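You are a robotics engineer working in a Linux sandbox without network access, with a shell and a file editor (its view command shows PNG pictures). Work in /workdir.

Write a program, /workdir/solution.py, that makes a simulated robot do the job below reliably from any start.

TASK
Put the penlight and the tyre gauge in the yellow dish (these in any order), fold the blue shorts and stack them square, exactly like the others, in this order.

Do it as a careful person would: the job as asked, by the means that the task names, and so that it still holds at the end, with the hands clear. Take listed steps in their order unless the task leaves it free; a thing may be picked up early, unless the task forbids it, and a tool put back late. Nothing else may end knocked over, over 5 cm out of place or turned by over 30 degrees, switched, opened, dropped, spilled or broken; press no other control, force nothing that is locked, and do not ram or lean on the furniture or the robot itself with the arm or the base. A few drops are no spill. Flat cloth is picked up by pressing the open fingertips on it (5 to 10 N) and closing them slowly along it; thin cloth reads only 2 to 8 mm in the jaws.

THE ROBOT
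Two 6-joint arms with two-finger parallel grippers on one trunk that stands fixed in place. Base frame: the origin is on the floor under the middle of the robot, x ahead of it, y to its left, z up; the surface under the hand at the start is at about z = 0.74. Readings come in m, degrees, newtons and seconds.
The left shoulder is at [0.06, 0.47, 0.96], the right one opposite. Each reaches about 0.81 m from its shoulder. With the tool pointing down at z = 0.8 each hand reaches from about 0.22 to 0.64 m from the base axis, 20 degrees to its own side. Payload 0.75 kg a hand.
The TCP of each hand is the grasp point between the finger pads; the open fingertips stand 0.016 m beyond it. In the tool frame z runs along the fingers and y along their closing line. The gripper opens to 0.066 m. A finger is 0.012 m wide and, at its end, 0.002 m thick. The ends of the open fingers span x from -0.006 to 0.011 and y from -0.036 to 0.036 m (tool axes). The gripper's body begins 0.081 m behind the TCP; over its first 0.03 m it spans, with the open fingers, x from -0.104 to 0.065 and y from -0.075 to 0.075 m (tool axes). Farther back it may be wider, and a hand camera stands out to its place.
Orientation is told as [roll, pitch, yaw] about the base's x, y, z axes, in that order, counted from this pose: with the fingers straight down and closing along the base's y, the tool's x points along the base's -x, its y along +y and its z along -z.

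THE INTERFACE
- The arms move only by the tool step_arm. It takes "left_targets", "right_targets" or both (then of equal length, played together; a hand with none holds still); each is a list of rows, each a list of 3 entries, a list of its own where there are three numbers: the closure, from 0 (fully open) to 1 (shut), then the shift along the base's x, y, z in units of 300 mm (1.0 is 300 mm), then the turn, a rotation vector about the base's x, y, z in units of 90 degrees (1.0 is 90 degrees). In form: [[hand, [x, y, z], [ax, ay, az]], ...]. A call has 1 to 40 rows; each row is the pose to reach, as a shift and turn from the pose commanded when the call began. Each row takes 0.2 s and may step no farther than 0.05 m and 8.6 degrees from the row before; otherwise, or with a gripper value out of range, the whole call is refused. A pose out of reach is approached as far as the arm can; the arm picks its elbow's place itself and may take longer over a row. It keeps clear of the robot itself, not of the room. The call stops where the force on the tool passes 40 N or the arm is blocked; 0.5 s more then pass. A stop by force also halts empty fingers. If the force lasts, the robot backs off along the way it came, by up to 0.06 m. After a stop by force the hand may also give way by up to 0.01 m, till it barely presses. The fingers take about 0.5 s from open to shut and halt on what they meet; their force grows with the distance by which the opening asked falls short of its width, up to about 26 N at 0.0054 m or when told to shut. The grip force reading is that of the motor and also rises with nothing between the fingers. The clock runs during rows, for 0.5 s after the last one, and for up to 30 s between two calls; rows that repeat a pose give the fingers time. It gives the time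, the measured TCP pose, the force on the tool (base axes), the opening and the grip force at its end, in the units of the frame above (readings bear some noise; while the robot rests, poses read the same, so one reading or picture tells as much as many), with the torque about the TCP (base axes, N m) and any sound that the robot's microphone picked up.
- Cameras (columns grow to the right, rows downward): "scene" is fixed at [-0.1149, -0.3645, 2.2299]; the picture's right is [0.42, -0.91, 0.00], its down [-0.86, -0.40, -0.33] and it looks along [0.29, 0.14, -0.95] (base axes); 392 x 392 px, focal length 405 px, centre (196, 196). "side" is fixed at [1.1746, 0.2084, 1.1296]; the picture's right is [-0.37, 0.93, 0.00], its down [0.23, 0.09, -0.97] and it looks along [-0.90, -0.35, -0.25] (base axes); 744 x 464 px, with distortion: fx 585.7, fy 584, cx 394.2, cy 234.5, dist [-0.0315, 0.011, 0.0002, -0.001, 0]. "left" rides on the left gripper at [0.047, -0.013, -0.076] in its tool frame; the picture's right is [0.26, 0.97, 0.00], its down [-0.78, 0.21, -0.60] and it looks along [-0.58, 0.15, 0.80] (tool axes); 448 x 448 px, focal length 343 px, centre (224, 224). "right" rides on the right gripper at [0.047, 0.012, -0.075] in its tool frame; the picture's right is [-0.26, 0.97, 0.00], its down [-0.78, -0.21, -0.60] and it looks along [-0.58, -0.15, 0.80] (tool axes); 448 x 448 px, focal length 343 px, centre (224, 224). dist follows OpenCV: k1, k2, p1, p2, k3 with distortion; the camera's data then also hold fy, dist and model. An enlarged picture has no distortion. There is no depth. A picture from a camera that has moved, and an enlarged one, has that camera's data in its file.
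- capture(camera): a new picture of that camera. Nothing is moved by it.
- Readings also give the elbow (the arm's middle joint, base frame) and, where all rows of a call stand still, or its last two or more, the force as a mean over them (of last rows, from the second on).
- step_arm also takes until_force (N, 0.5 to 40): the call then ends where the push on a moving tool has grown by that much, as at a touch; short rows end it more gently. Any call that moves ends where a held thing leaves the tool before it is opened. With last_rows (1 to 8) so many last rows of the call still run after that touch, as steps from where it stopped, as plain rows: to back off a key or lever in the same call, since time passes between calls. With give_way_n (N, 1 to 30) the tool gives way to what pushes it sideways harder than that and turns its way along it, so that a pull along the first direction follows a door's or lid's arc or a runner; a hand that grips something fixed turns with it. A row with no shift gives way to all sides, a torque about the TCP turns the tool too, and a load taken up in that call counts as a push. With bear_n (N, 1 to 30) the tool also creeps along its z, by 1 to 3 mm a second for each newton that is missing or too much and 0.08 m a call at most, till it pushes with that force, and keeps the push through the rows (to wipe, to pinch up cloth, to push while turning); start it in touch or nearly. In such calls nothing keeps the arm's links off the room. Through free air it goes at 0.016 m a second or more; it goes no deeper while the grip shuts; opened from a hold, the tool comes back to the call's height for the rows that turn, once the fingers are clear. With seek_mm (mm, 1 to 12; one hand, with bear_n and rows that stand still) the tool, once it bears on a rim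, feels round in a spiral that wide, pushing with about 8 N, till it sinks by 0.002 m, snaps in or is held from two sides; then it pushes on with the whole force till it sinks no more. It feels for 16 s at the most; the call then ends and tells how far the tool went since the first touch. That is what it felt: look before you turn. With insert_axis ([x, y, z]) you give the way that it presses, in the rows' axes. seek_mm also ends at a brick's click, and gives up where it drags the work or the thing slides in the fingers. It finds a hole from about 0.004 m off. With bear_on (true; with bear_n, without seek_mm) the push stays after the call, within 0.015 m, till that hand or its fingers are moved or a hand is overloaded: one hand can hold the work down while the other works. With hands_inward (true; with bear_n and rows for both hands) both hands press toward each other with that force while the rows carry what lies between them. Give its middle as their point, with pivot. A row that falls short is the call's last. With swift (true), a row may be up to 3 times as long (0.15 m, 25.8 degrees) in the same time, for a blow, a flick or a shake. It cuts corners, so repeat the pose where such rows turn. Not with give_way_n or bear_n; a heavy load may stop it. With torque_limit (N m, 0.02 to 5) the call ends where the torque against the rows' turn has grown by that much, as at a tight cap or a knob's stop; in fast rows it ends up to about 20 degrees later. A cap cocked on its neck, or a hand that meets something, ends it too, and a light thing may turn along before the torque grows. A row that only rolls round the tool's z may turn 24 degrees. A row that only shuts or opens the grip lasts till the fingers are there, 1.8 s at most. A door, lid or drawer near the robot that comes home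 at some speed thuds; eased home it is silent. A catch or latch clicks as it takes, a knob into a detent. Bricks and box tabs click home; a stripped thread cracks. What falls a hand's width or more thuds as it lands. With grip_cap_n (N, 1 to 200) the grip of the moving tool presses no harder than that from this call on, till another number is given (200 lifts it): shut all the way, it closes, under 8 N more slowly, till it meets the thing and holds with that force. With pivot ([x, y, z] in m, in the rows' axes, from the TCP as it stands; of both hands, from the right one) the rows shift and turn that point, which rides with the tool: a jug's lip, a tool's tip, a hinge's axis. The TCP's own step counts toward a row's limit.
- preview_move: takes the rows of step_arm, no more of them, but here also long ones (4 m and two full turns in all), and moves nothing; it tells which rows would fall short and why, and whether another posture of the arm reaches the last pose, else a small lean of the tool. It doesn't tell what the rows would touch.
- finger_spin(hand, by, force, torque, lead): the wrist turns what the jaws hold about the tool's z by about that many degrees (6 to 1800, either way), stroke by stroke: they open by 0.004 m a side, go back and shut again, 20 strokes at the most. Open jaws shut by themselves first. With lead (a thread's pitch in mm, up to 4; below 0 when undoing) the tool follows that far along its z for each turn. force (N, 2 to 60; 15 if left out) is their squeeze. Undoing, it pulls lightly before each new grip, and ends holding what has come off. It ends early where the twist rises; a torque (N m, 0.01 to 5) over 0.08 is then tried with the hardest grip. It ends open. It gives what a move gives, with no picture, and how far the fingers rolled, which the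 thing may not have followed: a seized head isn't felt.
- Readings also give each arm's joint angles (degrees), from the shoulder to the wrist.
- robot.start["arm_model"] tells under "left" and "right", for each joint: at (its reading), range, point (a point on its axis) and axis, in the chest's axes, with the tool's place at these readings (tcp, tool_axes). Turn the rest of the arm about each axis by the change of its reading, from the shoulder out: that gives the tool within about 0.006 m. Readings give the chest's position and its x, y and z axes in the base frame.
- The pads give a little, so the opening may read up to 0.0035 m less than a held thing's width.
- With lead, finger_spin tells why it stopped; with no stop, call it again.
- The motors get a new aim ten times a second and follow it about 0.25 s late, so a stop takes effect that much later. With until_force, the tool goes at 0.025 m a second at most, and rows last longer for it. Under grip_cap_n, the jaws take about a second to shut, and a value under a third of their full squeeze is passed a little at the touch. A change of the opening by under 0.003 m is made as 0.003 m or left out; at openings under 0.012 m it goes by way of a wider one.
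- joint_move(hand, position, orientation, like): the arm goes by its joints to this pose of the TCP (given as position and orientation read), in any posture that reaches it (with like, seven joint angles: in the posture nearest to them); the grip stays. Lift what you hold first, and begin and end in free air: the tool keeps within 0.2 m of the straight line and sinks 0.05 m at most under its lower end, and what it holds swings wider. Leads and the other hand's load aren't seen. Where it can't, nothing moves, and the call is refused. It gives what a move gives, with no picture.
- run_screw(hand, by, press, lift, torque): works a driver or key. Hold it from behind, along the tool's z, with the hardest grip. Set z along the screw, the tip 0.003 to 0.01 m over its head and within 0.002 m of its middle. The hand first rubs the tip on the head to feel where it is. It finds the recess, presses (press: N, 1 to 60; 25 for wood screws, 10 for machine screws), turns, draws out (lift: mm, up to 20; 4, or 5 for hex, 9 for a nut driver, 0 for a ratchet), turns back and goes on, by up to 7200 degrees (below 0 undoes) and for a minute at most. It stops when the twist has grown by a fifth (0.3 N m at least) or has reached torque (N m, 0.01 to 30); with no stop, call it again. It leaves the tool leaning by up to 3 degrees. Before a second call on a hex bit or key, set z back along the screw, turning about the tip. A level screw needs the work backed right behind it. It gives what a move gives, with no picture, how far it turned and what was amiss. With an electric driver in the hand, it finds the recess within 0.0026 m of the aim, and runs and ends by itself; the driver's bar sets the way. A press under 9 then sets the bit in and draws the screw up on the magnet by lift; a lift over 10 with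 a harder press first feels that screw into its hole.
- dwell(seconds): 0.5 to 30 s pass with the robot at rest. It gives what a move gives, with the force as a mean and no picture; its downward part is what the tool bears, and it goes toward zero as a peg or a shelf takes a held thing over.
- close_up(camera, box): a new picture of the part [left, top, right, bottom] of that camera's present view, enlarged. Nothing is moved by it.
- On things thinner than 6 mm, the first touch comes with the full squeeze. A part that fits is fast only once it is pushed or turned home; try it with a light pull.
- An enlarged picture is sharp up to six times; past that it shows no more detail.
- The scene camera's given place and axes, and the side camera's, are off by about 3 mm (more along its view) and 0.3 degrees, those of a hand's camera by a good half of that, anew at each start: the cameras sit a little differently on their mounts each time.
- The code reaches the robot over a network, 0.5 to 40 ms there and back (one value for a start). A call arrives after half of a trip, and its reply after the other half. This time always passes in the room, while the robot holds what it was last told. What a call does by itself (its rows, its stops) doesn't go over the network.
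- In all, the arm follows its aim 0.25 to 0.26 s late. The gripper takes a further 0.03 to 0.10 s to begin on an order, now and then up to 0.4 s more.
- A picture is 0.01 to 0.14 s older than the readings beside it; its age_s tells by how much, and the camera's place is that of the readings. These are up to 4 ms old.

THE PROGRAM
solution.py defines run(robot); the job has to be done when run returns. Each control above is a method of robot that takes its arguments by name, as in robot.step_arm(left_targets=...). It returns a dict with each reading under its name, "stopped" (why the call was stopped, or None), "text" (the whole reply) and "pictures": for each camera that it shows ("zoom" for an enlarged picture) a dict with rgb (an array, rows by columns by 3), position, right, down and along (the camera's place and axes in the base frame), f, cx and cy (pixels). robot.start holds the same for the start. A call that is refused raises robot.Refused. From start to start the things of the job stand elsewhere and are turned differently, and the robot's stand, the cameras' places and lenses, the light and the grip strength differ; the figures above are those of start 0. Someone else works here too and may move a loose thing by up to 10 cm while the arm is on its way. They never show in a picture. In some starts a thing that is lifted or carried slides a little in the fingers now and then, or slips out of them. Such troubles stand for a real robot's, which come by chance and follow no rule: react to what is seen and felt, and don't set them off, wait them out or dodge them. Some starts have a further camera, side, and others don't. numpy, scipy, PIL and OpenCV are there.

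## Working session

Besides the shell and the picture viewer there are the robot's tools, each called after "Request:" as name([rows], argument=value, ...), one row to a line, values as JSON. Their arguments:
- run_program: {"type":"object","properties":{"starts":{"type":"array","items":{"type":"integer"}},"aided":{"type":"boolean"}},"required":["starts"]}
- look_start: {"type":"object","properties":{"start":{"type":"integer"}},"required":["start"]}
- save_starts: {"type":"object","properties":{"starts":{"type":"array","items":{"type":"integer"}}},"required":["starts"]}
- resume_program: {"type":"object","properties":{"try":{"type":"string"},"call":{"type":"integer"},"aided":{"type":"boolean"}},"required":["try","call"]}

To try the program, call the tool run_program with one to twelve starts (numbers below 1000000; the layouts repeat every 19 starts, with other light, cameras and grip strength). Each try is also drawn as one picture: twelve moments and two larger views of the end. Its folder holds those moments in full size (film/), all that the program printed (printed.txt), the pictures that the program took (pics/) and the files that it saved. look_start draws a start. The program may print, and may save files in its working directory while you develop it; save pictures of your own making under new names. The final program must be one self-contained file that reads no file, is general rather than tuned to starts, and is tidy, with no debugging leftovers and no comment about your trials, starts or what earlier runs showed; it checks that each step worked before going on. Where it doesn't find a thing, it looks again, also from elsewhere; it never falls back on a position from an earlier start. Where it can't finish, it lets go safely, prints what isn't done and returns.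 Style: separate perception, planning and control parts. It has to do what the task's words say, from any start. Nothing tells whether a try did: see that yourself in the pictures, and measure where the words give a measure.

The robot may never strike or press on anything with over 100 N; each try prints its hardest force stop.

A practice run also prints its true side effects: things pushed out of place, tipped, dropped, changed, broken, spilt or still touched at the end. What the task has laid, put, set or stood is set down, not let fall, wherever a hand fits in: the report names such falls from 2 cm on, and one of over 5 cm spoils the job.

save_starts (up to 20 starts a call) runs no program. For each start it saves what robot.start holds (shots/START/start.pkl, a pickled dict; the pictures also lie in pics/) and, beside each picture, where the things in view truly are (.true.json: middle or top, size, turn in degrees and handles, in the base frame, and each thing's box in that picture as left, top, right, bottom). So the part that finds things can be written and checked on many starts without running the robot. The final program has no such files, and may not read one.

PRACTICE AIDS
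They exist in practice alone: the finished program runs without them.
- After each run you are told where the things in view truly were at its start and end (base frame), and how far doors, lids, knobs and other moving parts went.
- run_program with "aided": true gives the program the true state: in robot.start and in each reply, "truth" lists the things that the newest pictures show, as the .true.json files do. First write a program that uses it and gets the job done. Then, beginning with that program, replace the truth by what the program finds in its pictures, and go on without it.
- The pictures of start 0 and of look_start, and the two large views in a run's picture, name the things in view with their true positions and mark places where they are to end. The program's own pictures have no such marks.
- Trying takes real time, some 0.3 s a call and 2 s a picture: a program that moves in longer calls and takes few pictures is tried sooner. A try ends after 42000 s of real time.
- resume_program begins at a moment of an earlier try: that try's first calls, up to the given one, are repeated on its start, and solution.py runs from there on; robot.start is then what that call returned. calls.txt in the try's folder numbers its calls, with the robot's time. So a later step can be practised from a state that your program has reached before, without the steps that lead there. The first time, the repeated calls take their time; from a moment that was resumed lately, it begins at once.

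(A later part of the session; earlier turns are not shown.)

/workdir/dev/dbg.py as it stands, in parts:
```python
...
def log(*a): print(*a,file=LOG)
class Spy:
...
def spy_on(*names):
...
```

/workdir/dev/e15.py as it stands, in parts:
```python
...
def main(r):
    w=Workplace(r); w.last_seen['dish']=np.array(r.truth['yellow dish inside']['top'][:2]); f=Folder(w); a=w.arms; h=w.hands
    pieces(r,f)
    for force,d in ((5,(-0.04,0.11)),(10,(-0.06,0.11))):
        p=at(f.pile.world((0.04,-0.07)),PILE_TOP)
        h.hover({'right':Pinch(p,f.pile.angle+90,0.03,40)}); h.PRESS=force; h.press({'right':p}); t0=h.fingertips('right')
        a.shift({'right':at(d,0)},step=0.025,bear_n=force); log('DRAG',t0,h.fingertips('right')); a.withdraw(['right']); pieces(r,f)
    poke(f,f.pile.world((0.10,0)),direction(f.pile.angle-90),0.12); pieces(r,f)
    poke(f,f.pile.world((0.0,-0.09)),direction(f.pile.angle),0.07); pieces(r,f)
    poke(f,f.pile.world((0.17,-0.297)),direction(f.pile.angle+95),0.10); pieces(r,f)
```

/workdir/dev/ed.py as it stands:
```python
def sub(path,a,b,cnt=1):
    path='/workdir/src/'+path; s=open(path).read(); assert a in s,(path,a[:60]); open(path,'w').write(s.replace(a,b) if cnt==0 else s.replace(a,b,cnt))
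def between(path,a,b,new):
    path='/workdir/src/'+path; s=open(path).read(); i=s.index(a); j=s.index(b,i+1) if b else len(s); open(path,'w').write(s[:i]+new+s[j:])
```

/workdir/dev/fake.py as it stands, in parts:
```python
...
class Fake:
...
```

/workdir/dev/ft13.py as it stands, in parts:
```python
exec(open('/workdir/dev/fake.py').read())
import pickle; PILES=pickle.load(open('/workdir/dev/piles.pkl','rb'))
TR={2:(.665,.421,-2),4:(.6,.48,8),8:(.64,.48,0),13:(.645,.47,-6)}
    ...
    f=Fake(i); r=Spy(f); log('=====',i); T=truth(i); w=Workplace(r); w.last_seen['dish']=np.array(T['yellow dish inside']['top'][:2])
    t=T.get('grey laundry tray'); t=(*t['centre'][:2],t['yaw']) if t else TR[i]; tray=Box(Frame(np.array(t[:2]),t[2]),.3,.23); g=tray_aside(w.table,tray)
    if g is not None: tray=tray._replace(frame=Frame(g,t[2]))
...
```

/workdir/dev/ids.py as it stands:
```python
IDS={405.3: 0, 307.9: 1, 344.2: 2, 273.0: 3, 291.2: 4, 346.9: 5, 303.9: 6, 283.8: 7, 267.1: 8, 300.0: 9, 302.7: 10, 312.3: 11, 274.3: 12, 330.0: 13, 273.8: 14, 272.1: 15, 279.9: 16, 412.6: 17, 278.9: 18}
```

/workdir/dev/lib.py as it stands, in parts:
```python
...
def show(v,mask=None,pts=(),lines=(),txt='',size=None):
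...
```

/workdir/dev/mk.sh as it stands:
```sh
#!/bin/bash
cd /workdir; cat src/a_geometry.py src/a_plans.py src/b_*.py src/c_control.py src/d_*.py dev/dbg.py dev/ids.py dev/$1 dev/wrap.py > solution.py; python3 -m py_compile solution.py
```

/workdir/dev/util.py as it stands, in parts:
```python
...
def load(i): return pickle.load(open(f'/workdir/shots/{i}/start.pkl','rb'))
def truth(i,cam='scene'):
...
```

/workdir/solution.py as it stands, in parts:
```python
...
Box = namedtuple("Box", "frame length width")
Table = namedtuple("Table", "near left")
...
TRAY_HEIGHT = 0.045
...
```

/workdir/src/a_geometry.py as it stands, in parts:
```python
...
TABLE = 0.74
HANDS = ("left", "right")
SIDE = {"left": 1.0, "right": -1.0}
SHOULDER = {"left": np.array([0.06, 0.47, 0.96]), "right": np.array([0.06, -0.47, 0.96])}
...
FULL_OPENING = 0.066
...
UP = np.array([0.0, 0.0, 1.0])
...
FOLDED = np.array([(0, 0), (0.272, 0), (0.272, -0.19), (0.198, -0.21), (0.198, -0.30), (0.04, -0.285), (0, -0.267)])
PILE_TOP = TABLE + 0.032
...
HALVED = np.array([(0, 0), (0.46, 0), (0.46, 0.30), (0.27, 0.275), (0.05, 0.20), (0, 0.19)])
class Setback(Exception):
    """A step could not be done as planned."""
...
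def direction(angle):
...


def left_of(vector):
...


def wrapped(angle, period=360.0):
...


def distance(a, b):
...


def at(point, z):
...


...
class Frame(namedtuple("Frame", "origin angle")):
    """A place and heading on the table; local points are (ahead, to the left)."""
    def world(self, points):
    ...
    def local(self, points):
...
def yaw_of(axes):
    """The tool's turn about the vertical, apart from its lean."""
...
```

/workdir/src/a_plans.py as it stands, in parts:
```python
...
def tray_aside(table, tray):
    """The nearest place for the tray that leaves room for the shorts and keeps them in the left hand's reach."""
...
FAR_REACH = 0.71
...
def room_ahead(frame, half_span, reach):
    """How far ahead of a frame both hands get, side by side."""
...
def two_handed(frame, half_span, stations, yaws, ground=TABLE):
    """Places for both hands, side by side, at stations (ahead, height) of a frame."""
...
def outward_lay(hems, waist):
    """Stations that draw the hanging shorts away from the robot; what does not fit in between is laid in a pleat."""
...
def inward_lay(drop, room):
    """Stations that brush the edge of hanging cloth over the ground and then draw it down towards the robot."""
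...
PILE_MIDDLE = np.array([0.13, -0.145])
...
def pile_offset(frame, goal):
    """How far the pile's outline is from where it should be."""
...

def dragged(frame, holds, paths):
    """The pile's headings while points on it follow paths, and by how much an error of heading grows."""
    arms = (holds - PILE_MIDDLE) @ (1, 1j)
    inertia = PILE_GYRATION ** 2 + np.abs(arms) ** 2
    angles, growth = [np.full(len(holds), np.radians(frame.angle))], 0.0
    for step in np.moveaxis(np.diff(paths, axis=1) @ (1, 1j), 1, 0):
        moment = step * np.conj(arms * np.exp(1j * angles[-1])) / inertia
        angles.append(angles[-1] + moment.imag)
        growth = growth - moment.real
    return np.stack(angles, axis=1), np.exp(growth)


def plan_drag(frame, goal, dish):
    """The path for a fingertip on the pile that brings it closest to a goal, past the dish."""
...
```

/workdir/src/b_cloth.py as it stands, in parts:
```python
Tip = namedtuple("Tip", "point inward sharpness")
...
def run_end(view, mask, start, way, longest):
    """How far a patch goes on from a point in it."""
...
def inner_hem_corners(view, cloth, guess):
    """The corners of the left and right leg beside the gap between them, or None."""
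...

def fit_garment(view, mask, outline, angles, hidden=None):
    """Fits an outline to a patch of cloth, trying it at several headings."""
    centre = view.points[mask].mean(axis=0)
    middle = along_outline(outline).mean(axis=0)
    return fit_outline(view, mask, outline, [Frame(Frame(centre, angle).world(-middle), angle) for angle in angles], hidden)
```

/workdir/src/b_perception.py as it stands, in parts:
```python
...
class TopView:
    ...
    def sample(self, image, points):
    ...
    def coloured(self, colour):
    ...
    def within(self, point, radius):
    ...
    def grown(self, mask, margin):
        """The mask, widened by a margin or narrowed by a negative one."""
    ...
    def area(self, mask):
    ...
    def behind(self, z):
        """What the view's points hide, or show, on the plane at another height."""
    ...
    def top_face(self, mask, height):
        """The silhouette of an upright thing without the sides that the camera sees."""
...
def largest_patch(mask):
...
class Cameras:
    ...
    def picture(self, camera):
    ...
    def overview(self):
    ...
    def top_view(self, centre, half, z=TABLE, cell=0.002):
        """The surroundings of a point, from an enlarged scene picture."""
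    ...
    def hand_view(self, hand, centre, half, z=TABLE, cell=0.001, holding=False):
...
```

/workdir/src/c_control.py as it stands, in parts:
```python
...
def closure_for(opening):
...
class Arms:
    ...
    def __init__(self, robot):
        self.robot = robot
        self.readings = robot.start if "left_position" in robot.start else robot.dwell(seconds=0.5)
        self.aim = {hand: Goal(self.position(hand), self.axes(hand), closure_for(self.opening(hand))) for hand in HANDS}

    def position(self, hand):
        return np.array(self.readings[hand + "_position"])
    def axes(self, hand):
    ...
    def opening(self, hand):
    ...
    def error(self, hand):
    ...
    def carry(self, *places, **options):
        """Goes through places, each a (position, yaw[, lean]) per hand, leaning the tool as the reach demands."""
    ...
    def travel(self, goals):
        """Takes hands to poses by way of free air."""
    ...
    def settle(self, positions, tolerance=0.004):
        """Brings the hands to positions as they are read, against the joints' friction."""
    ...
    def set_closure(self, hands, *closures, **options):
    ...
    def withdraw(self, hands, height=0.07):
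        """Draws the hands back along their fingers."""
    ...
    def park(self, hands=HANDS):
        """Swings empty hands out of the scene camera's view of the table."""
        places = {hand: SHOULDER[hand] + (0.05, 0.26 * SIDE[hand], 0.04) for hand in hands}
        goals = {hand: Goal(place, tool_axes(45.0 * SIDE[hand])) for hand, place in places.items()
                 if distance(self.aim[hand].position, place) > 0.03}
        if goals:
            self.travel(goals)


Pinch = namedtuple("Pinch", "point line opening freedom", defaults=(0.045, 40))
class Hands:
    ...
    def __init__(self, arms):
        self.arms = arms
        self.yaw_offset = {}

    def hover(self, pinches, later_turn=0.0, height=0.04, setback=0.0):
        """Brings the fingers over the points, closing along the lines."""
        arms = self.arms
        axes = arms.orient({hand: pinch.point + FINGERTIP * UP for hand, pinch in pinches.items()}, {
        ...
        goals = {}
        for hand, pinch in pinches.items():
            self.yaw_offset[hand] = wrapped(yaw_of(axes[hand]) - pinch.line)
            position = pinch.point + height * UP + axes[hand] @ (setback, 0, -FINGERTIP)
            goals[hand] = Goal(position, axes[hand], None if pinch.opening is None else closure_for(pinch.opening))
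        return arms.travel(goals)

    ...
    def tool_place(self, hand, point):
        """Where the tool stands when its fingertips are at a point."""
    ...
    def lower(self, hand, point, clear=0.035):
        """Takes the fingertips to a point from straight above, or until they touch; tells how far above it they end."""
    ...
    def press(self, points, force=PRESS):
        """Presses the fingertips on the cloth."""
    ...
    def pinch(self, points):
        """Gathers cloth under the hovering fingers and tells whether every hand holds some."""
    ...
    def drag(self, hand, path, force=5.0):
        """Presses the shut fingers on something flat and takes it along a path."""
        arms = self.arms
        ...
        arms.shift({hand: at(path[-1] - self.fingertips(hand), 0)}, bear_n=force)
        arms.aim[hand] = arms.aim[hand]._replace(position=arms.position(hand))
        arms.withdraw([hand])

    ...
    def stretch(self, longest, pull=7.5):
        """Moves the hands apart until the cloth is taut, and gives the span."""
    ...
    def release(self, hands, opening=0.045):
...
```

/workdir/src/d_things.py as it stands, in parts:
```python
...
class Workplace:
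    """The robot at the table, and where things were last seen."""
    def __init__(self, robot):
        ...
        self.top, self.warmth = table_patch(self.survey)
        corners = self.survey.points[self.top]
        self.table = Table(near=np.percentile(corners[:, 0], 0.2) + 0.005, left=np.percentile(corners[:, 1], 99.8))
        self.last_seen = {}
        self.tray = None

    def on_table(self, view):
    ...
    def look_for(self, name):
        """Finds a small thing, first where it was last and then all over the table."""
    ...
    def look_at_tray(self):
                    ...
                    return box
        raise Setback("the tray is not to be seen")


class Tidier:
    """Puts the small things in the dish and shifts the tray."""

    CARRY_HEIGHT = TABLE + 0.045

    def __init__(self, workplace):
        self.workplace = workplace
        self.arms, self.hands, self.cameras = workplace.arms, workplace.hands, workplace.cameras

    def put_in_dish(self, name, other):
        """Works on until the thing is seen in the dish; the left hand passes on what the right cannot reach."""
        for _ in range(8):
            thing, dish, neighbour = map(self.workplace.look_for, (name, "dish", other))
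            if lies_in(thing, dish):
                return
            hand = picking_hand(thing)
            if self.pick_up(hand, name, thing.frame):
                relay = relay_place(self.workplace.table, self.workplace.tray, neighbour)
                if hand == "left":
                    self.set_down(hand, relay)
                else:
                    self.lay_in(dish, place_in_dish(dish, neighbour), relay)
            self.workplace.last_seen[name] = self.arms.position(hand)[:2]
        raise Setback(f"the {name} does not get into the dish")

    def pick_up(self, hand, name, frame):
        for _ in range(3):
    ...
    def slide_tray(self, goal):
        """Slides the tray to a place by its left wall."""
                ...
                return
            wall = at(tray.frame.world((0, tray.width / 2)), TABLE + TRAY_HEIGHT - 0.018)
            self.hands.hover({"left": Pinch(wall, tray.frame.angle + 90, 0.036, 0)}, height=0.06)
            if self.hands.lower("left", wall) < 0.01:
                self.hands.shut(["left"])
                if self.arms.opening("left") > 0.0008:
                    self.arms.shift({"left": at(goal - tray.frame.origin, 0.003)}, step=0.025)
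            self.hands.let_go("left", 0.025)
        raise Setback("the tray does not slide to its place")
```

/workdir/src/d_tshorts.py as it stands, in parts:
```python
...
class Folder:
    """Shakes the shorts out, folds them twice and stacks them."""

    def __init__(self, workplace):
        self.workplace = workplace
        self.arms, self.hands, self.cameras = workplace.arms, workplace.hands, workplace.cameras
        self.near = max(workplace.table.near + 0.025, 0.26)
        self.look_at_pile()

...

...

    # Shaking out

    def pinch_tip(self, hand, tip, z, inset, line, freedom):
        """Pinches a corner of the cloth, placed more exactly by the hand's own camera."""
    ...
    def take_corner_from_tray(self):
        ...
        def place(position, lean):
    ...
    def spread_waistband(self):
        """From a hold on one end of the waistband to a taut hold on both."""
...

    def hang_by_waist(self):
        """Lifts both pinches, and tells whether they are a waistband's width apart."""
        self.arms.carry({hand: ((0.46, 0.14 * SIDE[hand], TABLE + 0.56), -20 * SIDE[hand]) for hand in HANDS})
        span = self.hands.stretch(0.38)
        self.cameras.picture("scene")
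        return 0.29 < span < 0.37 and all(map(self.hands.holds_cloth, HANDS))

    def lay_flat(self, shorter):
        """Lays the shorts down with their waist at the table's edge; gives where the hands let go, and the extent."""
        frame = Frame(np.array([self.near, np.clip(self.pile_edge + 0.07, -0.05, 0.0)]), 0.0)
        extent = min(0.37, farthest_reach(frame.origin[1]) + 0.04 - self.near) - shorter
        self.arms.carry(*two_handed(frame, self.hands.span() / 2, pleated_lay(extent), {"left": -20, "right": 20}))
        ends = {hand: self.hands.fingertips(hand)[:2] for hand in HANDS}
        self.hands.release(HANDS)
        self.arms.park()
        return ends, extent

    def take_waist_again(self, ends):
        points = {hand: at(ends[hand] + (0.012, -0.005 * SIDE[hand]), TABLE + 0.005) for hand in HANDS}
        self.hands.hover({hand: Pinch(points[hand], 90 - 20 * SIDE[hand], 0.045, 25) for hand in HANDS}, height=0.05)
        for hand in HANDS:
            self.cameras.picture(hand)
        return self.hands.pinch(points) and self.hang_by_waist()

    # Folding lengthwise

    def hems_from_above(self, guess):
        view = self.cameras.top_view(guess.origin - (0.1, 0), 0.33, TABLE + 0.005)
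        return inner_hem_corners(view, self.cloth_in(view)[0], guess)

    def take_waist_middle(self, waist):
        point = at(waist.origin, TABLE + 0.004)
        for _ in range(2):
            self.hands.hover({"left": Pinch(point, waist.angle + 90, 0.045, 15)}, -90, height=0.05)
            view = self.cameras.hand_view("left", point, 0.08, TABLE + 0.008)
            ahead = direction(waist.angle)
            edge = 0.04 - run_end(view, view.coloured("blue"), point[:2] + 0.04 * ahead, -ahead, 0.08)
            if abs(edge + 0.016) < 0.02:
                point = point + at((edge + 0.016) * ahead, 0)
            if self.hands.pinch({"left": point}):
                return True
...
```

```bash
cd /workdir; cat > /tmp/p.py <<'E'
exec(open('/workdir/dev/ed.py').read())
sub('c_control.py','''closure_for(self.opening(hand))) for hand in HANDS}
''','''closure_for(self.opening(hand))) for hand in HANDS}
        self.parked_error = {}
''')
sub('c_control.py','''        if goals:
            self.travel(goals)
''','''        if goals and self.travel(goals):
            for hand in goals:
                self._allow_for_creep(hand)

    def _allow_for_creep(self, hand):
        """Bearing on something shifts the robot's own aim, which shows as a changed error at the parking place."""
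        creep = self.error(hand) - self.parked_error.setdefault(hand, self.error(hand))
        if np.linalg.norm(creep) > 0.01:
            self.aim[hand] = self.aim[hand]._replace(position=self.aim[hand].position + creep)
''')
sub('c_control.py','distance(self.aim[hand].position, place) > 0.03}','distance(self.aim[hand].position, place) > 0.06}')
sub('c_control.py','''        arms.aim[hand] = arms.aim[hand]._replace(position=arms.position(hand))
        arms.withdraw([hand])''','''        arms.withdraw([hand], 0.09)''')
sub('c_control.py','''        self.yaw_offset = {}
''','')
sub('c_control.py','''            self.yaw_offset[hand] = wrapped(yaw_of(axes[hand]) - pinch.line)
''','')
sub('d_things.py','''        corners = self.survey.points[self.top]
        self.table = Table(near=np.percentile(corners[:, 0], 0.2) + 0.005, left=np.percentile(corners[:, 1], 99.8))
        self.last_seen = {}
        self.tray = None
''','''        xs, ys = self.survey.points[self.top].T
        near = np.percentile(xs, 0.2) + 0.005
        self.table = Table(near, left=np.percentile(ys, 99.8), right=np.percentile(ys, 0.2), front=max(near + 0.025, 0.26))
        self.last_seen = {}
        self.tray = None
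        self.pile = None
''')
sub('d_things.py','''        raise Setback("the tray is not to be seen")
''','''        raise Setback("the tray is not to be seen")

    def look_at_pile(self, expected=None):
        """Finds the pile: where it is expected, or else as the largest blue patch that is not in the tray."""
        self.arms.park()
        expected = expected or self.pile
        if expected:
            centre = expected.world(PILE_MIDDLE)
        else:
            view = self.cameras.overview()
            patch = largest_patch(view.coloured("blue") & self.top & ~view.within(self.tray.frame.origin, 0.22))
            if view.area(patch) < 0.02:
                raise Setback("the pile is not to be seen")
            centre = view.points[patch].mean(axis=0)
        view = self.cameras.top_view(centre, 0.27, PILE_TOP)
        mask = largest_patch(view.coloured("blue") & self.on_table(view) & view.within(centre, 0.26))
        face = view.top_face(mask, PILE_TOP - TABLE - 0.01)
        angle = expected.angle if expected else 0.0
        frame, misfit = fit_garment(view, face, FOLDED, (angle - 20, angle, angle + 20))
        if misfit > 0.02:
            raise Setback("the pile is not to be seen")
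        self.pile, self.pile_view, self.pile_mask = frame, view, mask
        return frame

    def cloth_in(self, view):
        """The shorts in a scene view, and the pile's silhouette, against which they do not show."""
        pile = self.pile_view.sample(self.pile_view.grown(self.pile_mask, 0.004), view.behind(self.pile_view.z))
        return largest_patch(view.coloured("blue") & ~pile & self.on_table(view)), pile
''')
sub('d_things.py','''        raise Setback("the tray does not slide to its place")''','''        raise Setback("the tray does not slide to its place")

    def slide_pile(self, goal, tolerance):
        """Drags the pile to a place with a fingertip."""
        dish = self.workplace.look_for("dish")
        for _ in range(6):
            if pile_offset(self.workplace.pile, goal) < tolerance:
                return
            self.hands.drag("right", [at(point, PILE_TOP) for point in plan_drag(self.workplace.pile, goal, dish)])
            self.workplace.look_at_pile(goal)
        raise Setback("the pile does not slide to its place")''')
between('d_things.py','''            wall = at(tray.frame.world''','''            if self.hands.lower("left", wall)''','''            wall = at(tray.frame.world((0, tray.width / 2)), TABLE + TRAY_HEIGHT - 0.018)
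            line = tray.frame.angle + 90
            if max(goal[0], tray.frame.origin[0]) > 0.67:
                wall, line = at(tray.frame.world((-tray.length / 2, 0)), wall[2]), tray.frame.angle
            self.hands.hover({"left": Pinch(wall, line, 0.036, 0)}, height=0.06)
''')
sub('a_plans.py','''def dragged(frame''','''def pile_aside(table, pile, dish, line):
    """Where the pile leaves room for the shorts when they lie along a line."""
    if pile.world(FOLDED)[:, 1].max() < line - 0.30:
        return pile
    behind_dish = dish.frame.origin[0] + dish.width / 2 + 0.035
    return Frame(np.array([max(pile.origin[0], behind_dish), max(line - 0.32, table.right + 0.30)]), 0.0)


def dragged(frame''')
between('d_tshorts.py','''        self.near = max(''','''    # Shaking out''','''        self.front = workplace.table.front
        self.line = line

''')
sub('d_tshorts.py','def __init__(self, workplace):','def __init__(self, workplace, line):')
between('d_tshorts.py','''    def hang_by_waist(self):''',None,'''    def hang_by_waist(self):
        """Lifts both pinches, and tells whether they are a waistband's width apart."""
        self.arms.carry({hand: ((0.46, 0.14 * SIDE[hand], TABLE + 0.56), -20 * SIDE[hand]) for hand in HANDS})
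        span = self.hands.stretch(0.38)
        return 0.29 < span < 0.37 and all(map(self.hands.holds_cloth, HANDS))

    def lay_flat(self):
        """Draws the shorts out on the table, legs first and waist farthest."""
        frame, half = Frame(np.array([0.0, self.line]), 0.0), self.hands.span() / 2
        stations = outward_lay(self.front + 0.015, room_ahead(frame, half, FAR_REACH))
        places = two_handed(frame, half, stations, {"left": -20, "right": 20})
        self.arms.carry(places[0], hold=4)
        self.arms.carry(*places[1:])

    # Folding lengthwise

    def hems_from_above(self):
        view = self.cameras.top_view((self.front + 0.2, self.line), 0.33, TABLE + 0.005)
        return inner_hem_corners(view, self.workplace.cloth_in(view)[0], Frame(np.array([self.front + 0.05, self.line]), 180.0))

    def take_hems(self, corners):
        """Pinches the inner corners of both legs together, first closing the gap between them."""
        arms, hands = self.arms, self.hands
        for _ in range(5):
            middle = corners.mean(axis=0)
            skew = np.clip(np.degrees(np.arctan2(corners[0, 0] - corners[1, 0], 0.06)), -30, 30)
            hands.hover({"right": Pinch(at(middle + (0.018, 0), TABLE + 0.004), 90 + skew, FULL_OPENING, 10)}, 90, height=0.06)
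            view = self.cameras.hand_view("right", middle, 0.1, TABLE + 0.005)
            seen = inner_hem_corners(view, view.coloured("blue"), Frame(middle, 180.0))
            corners = corners if seen is None else seen
            if distance(corners.mean(axis=0), middle) > 0.025:
                continue
            gap = corners[1, 1] - corners[0, 1]
            point = at(corners.mean(axis=0) + (0.018, 0), TABLE + 0.004)
            if gap > 0.022:
                hands.press({"right": point})
                arms.set_closure(["right"], closure_for(max(FULL_OPENING + 0.008 - gap, 0.025)))
                arms.settle({"right": hands.tool_place("right", point) + 0.04 * UP}, 0.02)
                corners = corners.mean(axis=0) + [(0, -0.004), (0, 0.004)]
            elif hands.pinch({"right": point}):
                return True
            else:
                hands.release(["right"])
        return False

    def draw_waist_near(self):
        """Raises the hems until the waistband's middle has come within the left hand's reach."""
        yaw = yaw_of(self.arms.aim["right"].axes)
        for height in (0.15, 0.19, 0.23, 0.27):
            self.arms.carry({"right": ((0.24, self.line + 0.03, TABLE + height), yaw)}, step=0.03)
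            view = self.cameras.top_view((0.5, self.line), 0.3, TABLE + 0.005)
            waist = far_edge(view, self.workplace.cloth_in(view)[0])
            if distance(waist.origin, SHOULDER["left"]) < FAR_REACH - 0.01:
                break
        return waist

    def take_waist_middle(self, waist):
        point = at(waist.world((-0.016, 0)), TABLE + 0.004)
        ahead = direction(waist.angle)
        for _ in range(2):
            self.hands.hover({"left": Pinch(point, waist.angle + 90, 0.045, 20)}, 90, height=0.06)
            view = self.cameras.hand_view("left", point, 0.08, TABLE + 0.008)
            edge = run_end(view, view.coloured("blue"), point[:2] - 0.03 * ahead, ahead, 0.08) - 0.03
            if abs(edge - 0.016) < 0.02:
                point = point + at((edge - 0.016) * ahead, 0)
            if self.hands.pinch({"left": point}):
                return True
            self.hands.release(["left"])
        return False

    def take_centre_line(self):
        """From a hold on the waistband's ends to a hold on its middle and on the legs' inner corners."""
        self.lay_flat()
        self.hems_from_above()
        self.hands.release(HANDS)
        self.arms.park()
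        corners = self.hems_from_above()
        if corners is None or not self.take_hems(corners) or not self.take_waist_middle(self.draw_waist_near()):
            raise Setback("the shorts do not lie flat")

    def halve(self):
        """Lifts the shorts by their centre line and lays them down doubled, across the table."""
        arms, hands = self.arms, self.hands
        yaws = {hand: wrapped(yaw_of(arms.aim[hand].axes) + 90) for hand in HANDS}
        lay = Frame(np.array([max(self.workplace.table.near + 0.03, 0.275), 0.0]), 0.0)
        arms.carry(*(two_handed(Frame(np.array([x, self.line]), angle), half, [(0, height)], yaws)[0]
                     for x, angle, half, height in ((0.41, -70, 0.16, 0.27), (0.44, -35, 0.18, 0.33), (0.5, 0, 0.19, 0.37))))
        half = hands.stretch(0.45) / 2
        self.lay_inwards(lay, half, yaws, 0.285)
        hands.release(HANDS)
        arms.park()
        return lay.world((0.12, 0))

    def lay_inwards(self, frame, half, yaws, drop, ground=TABLE):
        """Lays what hangs from both hands so that it reaches ahead of a frame."""
        places = two_handed(frame, half, inward_lay(drop, room_ahead(frame, half, 0.765)), yaws, ground)
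        self.arms.carry(places[0], hold=3)
        self.arms.carry(*places[1:])

    # Folding across

    def look_at(self, outline, centre, angle):
        view = self.cameras.top_view(centre, 0.33, TABLE + 0.01)
        cloth, pile = self.workplace.cloth_in(view)
        frame, misfit = fit_garment(view, cloth, outline, (angle,), pile)
        return view, cloth, frame, misfit

    def fold_across(self, centre):
        """Lifts the halved shorts by both ends of the cross fold, lays them down and slides them aside."""
        arms, hands = self.arms, self.hands
        view, cloth, strip, misfit = self.look_at(HALVED, centre, -90)
        if misfit > 0.014:
            raise Setback("the shorts are not halved neatly")
        across = left_of(direction(strip.angle))
        waist = 0.1 - run_end(view, cloth, strip.world((0.1, 0.1)), -direction(strip.angle), 0.15)
        inside = strip.world((waist + FOLDED[1, 0] - 0.004, 0.13))
        points = {hand: inside - SIDE[hand] * across * (run_end(view, cloth, inside, -SIDE[hand] * across, 0.18) - 0.024)
                  for hand in HANDS}
        hands.hover({hand: Pinch(at(points[hand], TABLE + 0.007), strip.angle, 0.056, 60) for hand in HANDS}, -90, height=0.05)
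        if not hands.pinch({hand: at(points[hand], TABLE + 0.007) for hand in HANDS}):
            raise Setback("the cross fold is not caught")
        yaws = {hand: yaw_of(arms.aim[hand].axes) - strip.angle - 180 for hand in HANDS}
        half = distance(*points.values()) / 2
        middle = (points["left"] + points["right"]) / 2
        arms.carry(*(two_handed(Frame(middle + (ahead, 0), angle), half, [(0, height)], yaws)[0]
                     for ahead, angle, height in ((0, 90, 0.2), (0.015, 75, 0.31), (0.045, 45, 0.33), (0.09, 0, 0.34))))
        half = hands.stretch(0.28) / 2
        self.lay_inwards(Frame(np.array([self.front + 0.04, 0.02]), 0.0), half, yaws, 0.265)
        aside = Frame(np.array([self.front + 0.04, 0.265]), 8.0)
        arms.carry(*two_handed(aside, half, [(0, 0.03)], yaws), step=0.03)
        hands.release(HANDS)
        arms.park()
        return aside

    # Stacking

    def stack(self, aside):
        arms, hands, pile = self.arms, self.hands, self.workplace.pile
        view, cloth, pack, misfit = self.look_at(FOLDED, aside.world((0.1, 0)), aside.angle)
        ahead = direction(pack.angle)
        points = {}
        for hand, side in (("left", -0.025), ("right", -0.24)):
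            inside = pack.world((0.06, side))
            points[hand] = inside - ahead * (run_end(view, cloth, inside, -ahead, 0.12) - 0.016)
        hands.hover({hand: Pinch(at(points[hand], TABLE + 0.008), pack.angle, 0.056, 35) for hand in HANDS}, height=0.05)
        for hand in HANDS:
            self.cameras.picture(hand)
        if not hands.pinch({hand: at(points[hand], TABLE + 0.008) for hand in HANDS}):
            raise Setback("the pack is not caught")
        yaws = {hand: yaw_of(arms.aim[hand].axes) - pack.angle for hand in HANDS}
        half = distance(*points.values()) / 2
        held = Frame((points["left"] + points["right"]) / 2, pack.angle)
        arms.carry(*two_handed(held, half, [(0.03, 0.1), (0.12, 0.25), (0.18, 0.36)], yaws))
        lay = Frame(pile.world((0.01, pack.local(held.origin)[1])), pile.angle)
        arms.carry(*two_handed(lay, half, [(0.2, 0.37)], yaws))
        half = hands.stretch(0.28) / 2
        self.lay_inwards(lay, half, yaws, 0.265, PILE_TOP)
        arms.settle({hand: place[0] for hand, place in two_handed(lay, half, [(0, 0.03)], yaws, PILE_TOP)[0].items()}, 0.006)
        self.cameras.top_view(pile.world(PILE_MIDDLE), 0.27, PILE_TOP)
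        hands.release(HANDS)
        arms.park()
        self.cameras.top_view(pile.world(PILE_MIDDLE), 0.27, PILE_TOP)
''')
sub('b_cloth.py','def fit_garment','''def far_edge(view, cloth):
    """The middle and the heading of the cloth's farthest edge."""
    xs = view.points[..., 0]
    box = view.box(cloth & (xs > np.percentile(xs[cloth], 99) - 0.07))
    frame = Frame(box.frame.origin, wrapped(box.frame.angle + 90, 180))
    start = frame.world((-0.03, 0))
    return Frame(start + direction(frame.angle) * run_end(view, cloth, start, direction(frame.angle), 0.1), frame.angle)


def fit_garment''')
E
python3 /tmp/p.py
cat > dev/e16.py <<'E'
spy_on('tip_near','inner_hem_corners','fit_garment','far_edge','plan_drag')
def main(r):
    w=Workplace(r); t=Tidier(w); log('TABLE',w.table,w.warmth); home=w.look_at_tray(); pile_home=w.look_at_pile()
    t.put_in_dish('penlight','tyre gauge'); t.put_in_dish('tyre gauge','penlight')
    log('STAGE room'); t.slide_tray(tray_aside(w.table,w.look_at_tray())); dish=w.look_for('dish')
    line=float(np.clip(dish.frame.origin[1]+0.40,-0.03,0.05)); t.slide_pile(pile_aside(w.table,w.pile,dish,line),0.03)
    f=Folder(w,line); log('STAGE corner'); f.take_corner_from_tray(); f.spread_waistband(); log('STAGE hung')
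    f.take_centre_line(); log('STAGE line'); c=f.halve(); log('STAGE halved')
    aside=f.fold_across(c); log('STAGE packed',aside); f.look_at(FOLDED,aside.world((0.1,0)),8)
    t.slide_pile(Frame(np.array([w.table.front,0.03]),10.0),0.02); log('STAGE fetched')
    f.stack(aside); log('STAGE stacked')
    if 'side' in r.start['pictures']: w.cameras.picture('side')
    p=w.pile.world((0.06,-0.17)); w.hands.drag('right',[at(p,PILE_TOP+0.008),at(p+(0.08,-0.04),PILE_TOP+0.008)]); w.look_at_pile()
E
dev/mk.sh e16.py
cat > dev/ft16.py <<'E'
exec(open('/workdir/dev/fake.py').read())
import pickle; PILES=pickle.load(open('/workdir/dev/piles.pkl','rb'))
TR={2:(.665,.421,-2),4:(.6,.48,8),8:(.64,.48,0),13:(.645,.47,-6)}
for i in (map(int,sys.argv[1:]) if sys.argv[1:] else range(19)):
    f=Fake(i); r=Spy(f); log('=====',i); T=truth(i); w=Workplace(r); dish=Box(Frame(np.array(T['yellow dish inside']['top'][:2]),90.),.15,.104)
    t=T.get('grey laundry tray'); t=(*t['centre'][:2],t['yaw']) if t else TR[i]; tray=Box(Frame(np.array(t[:2]),t[2]),.3,.23); g=tray_aside(w.table,tray)
    w.tray=tray; w.pile=Frame(*PILES[i]); a=w.arms; Td=Tidier(w); w.look_for=lambda n:dish; w.cloth_in=lambda v:(None,None)
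    seq=iter([tray,tray._replace(frame=Frame(g,t[2]))]); w.look_at_tray=lambda:next(seq); tray=tray._replace(frame=Frame(g,t[2]))
    def lp(goal): a.park(); w.pile=goal
    w.look_at_pile=lp; tip_near=lambda v,p:Tip(p,None,1); line=float(np.clip(dish.frame.origin[1]+0.40,-0.03,0.05)); pa=pile_aside(w.table,w.pile,dish,line)
    try:
        Td.slide_tray(g); Td.slide_pile(pa,0.03); F=Folder(w,line)
        F.pinch_tip('left',Tip(tray.frame.world((-0.05,0.105)),np.array([0,-1.]),1),0.747,0.026,t[2]+90,10)
        F.second_corner=lambda:Tip(a.position('left')[:2]+(0.115,-0.075),direction(160),1); w.hands.stretch=lambda l:{0.38:0.335,0.45:0.41,0.28:0.235}[l]
        F.spread_waistband(); w.hands.span=lambda:0.33
        F.hems_from_above=lambda:np.array([(F.front+.015,line-.015),(F.front+.015,line+.015)]); inner_hem_corners=lambda v,c,g:None; run_end=lambda v,m,s,way,l:{0.08:0.046,0.15:0.1,0.18:0.137,0.12:0.06}[l]
        far_edge=lambda v,c:Frame(np.array([0.56,line]),0.)
        F.take_centre_line(); c=F.halve(); F.look_at=lambda o,c,an:(None,None,Frame(c+(-0.135,0.22),-90.) if an==-90 else Frame(Frame(c,an).world((-0.11,0.14)),an),0)
        x=F.fold_across(c); Td.slide_pile(Frame(np.array([w.table.front,0.03]),10.0),0.02); F.stack(x); e=''
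    except Exception as ex: import traceback; e=repr(ex)+str([l.name for l in traceback.extract_tb(ex.__traceback__)][1:4])
    print(i,round(f.t),np.array(w.table).round(2),(g-t[:2]).round(2),g.round(2),round(line,2),(pa.origin-PILES[i][0]).round(2),e)
E
time python3 dev/ft16.py; grep -B1 BAD /tmp/fk/log.txt | grep -v "^--" | paste - - | awk '{print $4, $(NF-3),$(NF-2),$(NF-1),$NF}' | sort | uniq -c | head -30
```

```text
0 157 [ 0.24  0.47 -0.93  0.26] [0.15 0.24] [0.69 0.35] -0.03 [0. 0.] Setback('the right hand does not reach [0.5  0.19 1.1 ]')['stack', 'carry', 'orient']
1 163 [ 0.19  0.82 -0.6   0.26] [0.   0.04] [0.53 0.55] 0.05 [ 0.   -0.17] Setback('the right hand does not reach [0.5  0.19 1.1 ]')['stack', 'carry', 'orient']
2 141 [ 0.33  0.77 -0.56  0.36] [0.   0.13] [0.66 0.55] 0.03 [ 0.   -0.03] Setback('the right hand does not reach [0.42 0.17 0.76]')['stack', 'hover', 'orient']
3 157 [ 0.18  0.6  -0.82  0.26] [0.23 0.18] [0.74 0.44] -0.03 [0. 0.] Setback('the right hand does not reach [0.5  0.19 1.1 ]')['stack', 'carry', 'orient']
4 168 [ 0.28  0.71 -0.72  0.31] [0.   0.08] [0.6  0.56] -0.02 [ 0.   -0.06] Setback('the right hand does not reach [0.55 0.19 1.1 ]')['stack', 'carry', 'orient']
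5 164 [ 0.18  0.72 -0.68  0.26] [0.   0.08] [0.49 0.55] -0.02 [ 0.04 -0.12] Setback('the right hand does not reach [0.5  0.19 1.1 ]')['stack', 'carry', 'orient']
6 157 [ 0.19  0.59 -0.82  0.26] [0.26 0.14] [0.74 0.41] -0.03 [0. 0.] Setback('the right hand does not reach [0.5  0.19 1.1 ]')['stack', 'carry', 'orient']
7 156 [ 0.28  0.62 -0.82  0.31] [0.13 0.08] [0.75 0.38] -0.03 [0. 0.] Setback('the right hand does not reach [0.54 0.19 1.1 ]')['stack', 'carry', 'orient']
8 156 [ 0.34  0.76 -0.66  0.36] [0.   0.07] [0.64 0.55] 0.03 [ 0.   -0.09] Setback('the right hand does not reach [0.42 0.17 0.76]')['stack', 'hover', 'orient']
9 165 [ 0.18  0.7  -0.72  0.26] [0.06 0.07] [0.56 0.55] -0.02 [ 0.  -0.2] Setback('the right hand does not reach [0.5  0.19 1.1 ]')['stack', 'carry', 'orient']
10 156 [ 0.26  0.61 -0.83  0.29] [0.18 0.06] [0.76 0.43] -0.03 [0. 0.] Setback('the right hand does not reach [0.53 0.19 1.1 ]')['stack', 'carry', 'orient']
11 156 [ 0.18  0.55 -0.86  0.26] [0.21 0.09] [0.73 0.4 ] -0.03 [0. 0.] Setback('the right hand does not reach [0.5  0.19 1.1 ]')['stack', 'carry', 'orient']
12 167 [ 0.23  0.66 -0.77  0.26] [0.14 0.1 ] [0.72 0.5 ] -0.03 [ 0.   -0.09] Setback('the right hand does not reach [0.5  0.19 1.1 ]')['stack', 'carry', 'orient']
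13 157 [ 0.33  0.76 -0.66  0.35] [0.   0.08] [0.64 0.55] 0.03 [ 0.   -0.18] Setback('the right hand does not reach [0.41 0.17 0.76]')['stack', 'hover', 'orient']
14 156 [ 0.23  0.56 -0.86  0.26] [0.19 0.18] [0.69 0.39] -0.03 [0. 0.] Setback('the right hand does not reach [0.5  0.19 1.1 ]')['stack', 'carry', 'orient']
15 166 [ 0.28  0.72 -0.71  0.31] [0.   0.08] [0.61 0.55] -0.02 [ 0.   -0.05] Setback('the right hand does not reach [0.55 0.19 1.1 ]')['stack', 'carry', 'orient']
16 156 [ 0.25  0.66 -0.77  0.27] [0.18 0.13] [0.75 0.46] -0.03 [0. 0.] Setback('the right hand does not reach [0.51 0.19 1.1 ]')['stack', 'carry', 'orient']
17 169 [ 0.23  0.56 -0.81  0.26] [0.18 0.19] [0.74 0.42] -0.03 [ 0.   -0.04] Setback('the right hand does not reach [0.5  0.19 1.1 ]')['stack', 'carry', 'orient']
18 157 [ 0.18  0.5  -0.92  0.26] [0.22 0.09] [0.69 0.36] -0.03 [0. 0.] Setback('the right hand does not reach [0.5  0.19 1.1 ]')['stack', 'carry', 'orient']
      1 withdraw<let_go >> BAD {'left': -1}
real	0m48.820s
user	0m46.744s
sys	0m0.860s
```

```bash
cd /workdir; ls; ls src dev; wc -l src/*.py; cat dev/mk.sh; cat dev/e16.py
```

```text
__pycache__
dev
old
pics
runs
shots
solution.py
src
start0
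view
dev:
dbg.py
ds_c.py
e1.py
e10.py
e11.py
e12.py
e13.py
e14.py
e15.py
e16.py
e2.py
e3.py
e4.py
e5.py
e6.py
e7.py
e8.py
e9.py
ed.py
fake.py
ft11.py
ft12.py
ft13.py
ft16.py
ft8.py
ft9.py
ids.py
kin_test.py
lib.py
lib0.py
mark.py
mk.sh
piles.pkl
rows.py
show.py
stages.py
t_c.py
t_dish.py
t_pile.py
t_plan.py
t_things.py
t_tow.py
util.py
wrap.py

src:
a_geometry.py
a_plans.py
b_cloth.py
b_perception.py
c_control.py
d_things.py
d_tshorts.py
  290 src/a_geometry.py
  150 src/a_plans.py
   71 src/b_cloth.py
  227 src/b_perception.py
  244 src/c_control.py
  203 src/d_things.py
  240 src/d_tshorts.py
 1425 total
#!/bin/bash
cd /workdir; cat src/a_geometry.py src/a_plans.py src/b_*.py src/c_control.py src/d_*.py dev/dbg.py dev/ids.py dev/$1 dev/wrap.py > solution.py; python3 -m py_compile solution.py
spy_on('tip_near','inner_hem_corners','fit_garment','far_edge','plan_drag')
def main(r):
    w=Workplace(r); t=Tidier(w); log('TABLE',w.table,w.warmth); home=w.look_at_tray(); pile_home=w.look_at_pile()
    t.put_in_dish('penlight','tyre gauge'); t.put_in_dish('tyre gauge','penlight')
    log('STAGE room'); t.slide_tray(tray_aside(w.table,w.look_at_tray())); dish=w.look_for('dish')
    line=float(np.clip(dish.frame.origin[1]+0.40,-0.03,0.05)); t.slide_pile(pile_aside(w.table,w.pile,dish,line),0.03)
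    f=Folder(w,line); log('STAGE corner'); f.take_corner_from_tray(); f.spread_waistband(); log('STAGE hung')
    f.take_centre_line(); log('STAGE line'); c=f.halve(); log('STAGE halved')
    aside=f.fold_across(c); log('STAGE packed',aside); f.look_at(FOLDED,aside.world((0.1,0)),8)
    t.slide_pile(Frame(np.array([w.table.front,0.03]),10.0),0.02); log('STAGE fetched')
    f.stack(aside); log('STAGE stacked')
    if 'side' in r.start['pictures']: w.cameras.picture('side')
    p=w.pile.world((0.06,-0.17)); w.hands.drag('right',[at(p,PILE_TOP+0.008),at(p+(0.08,-0.04),PILE_TOP+0.008)]); w.look_at_pile()
```

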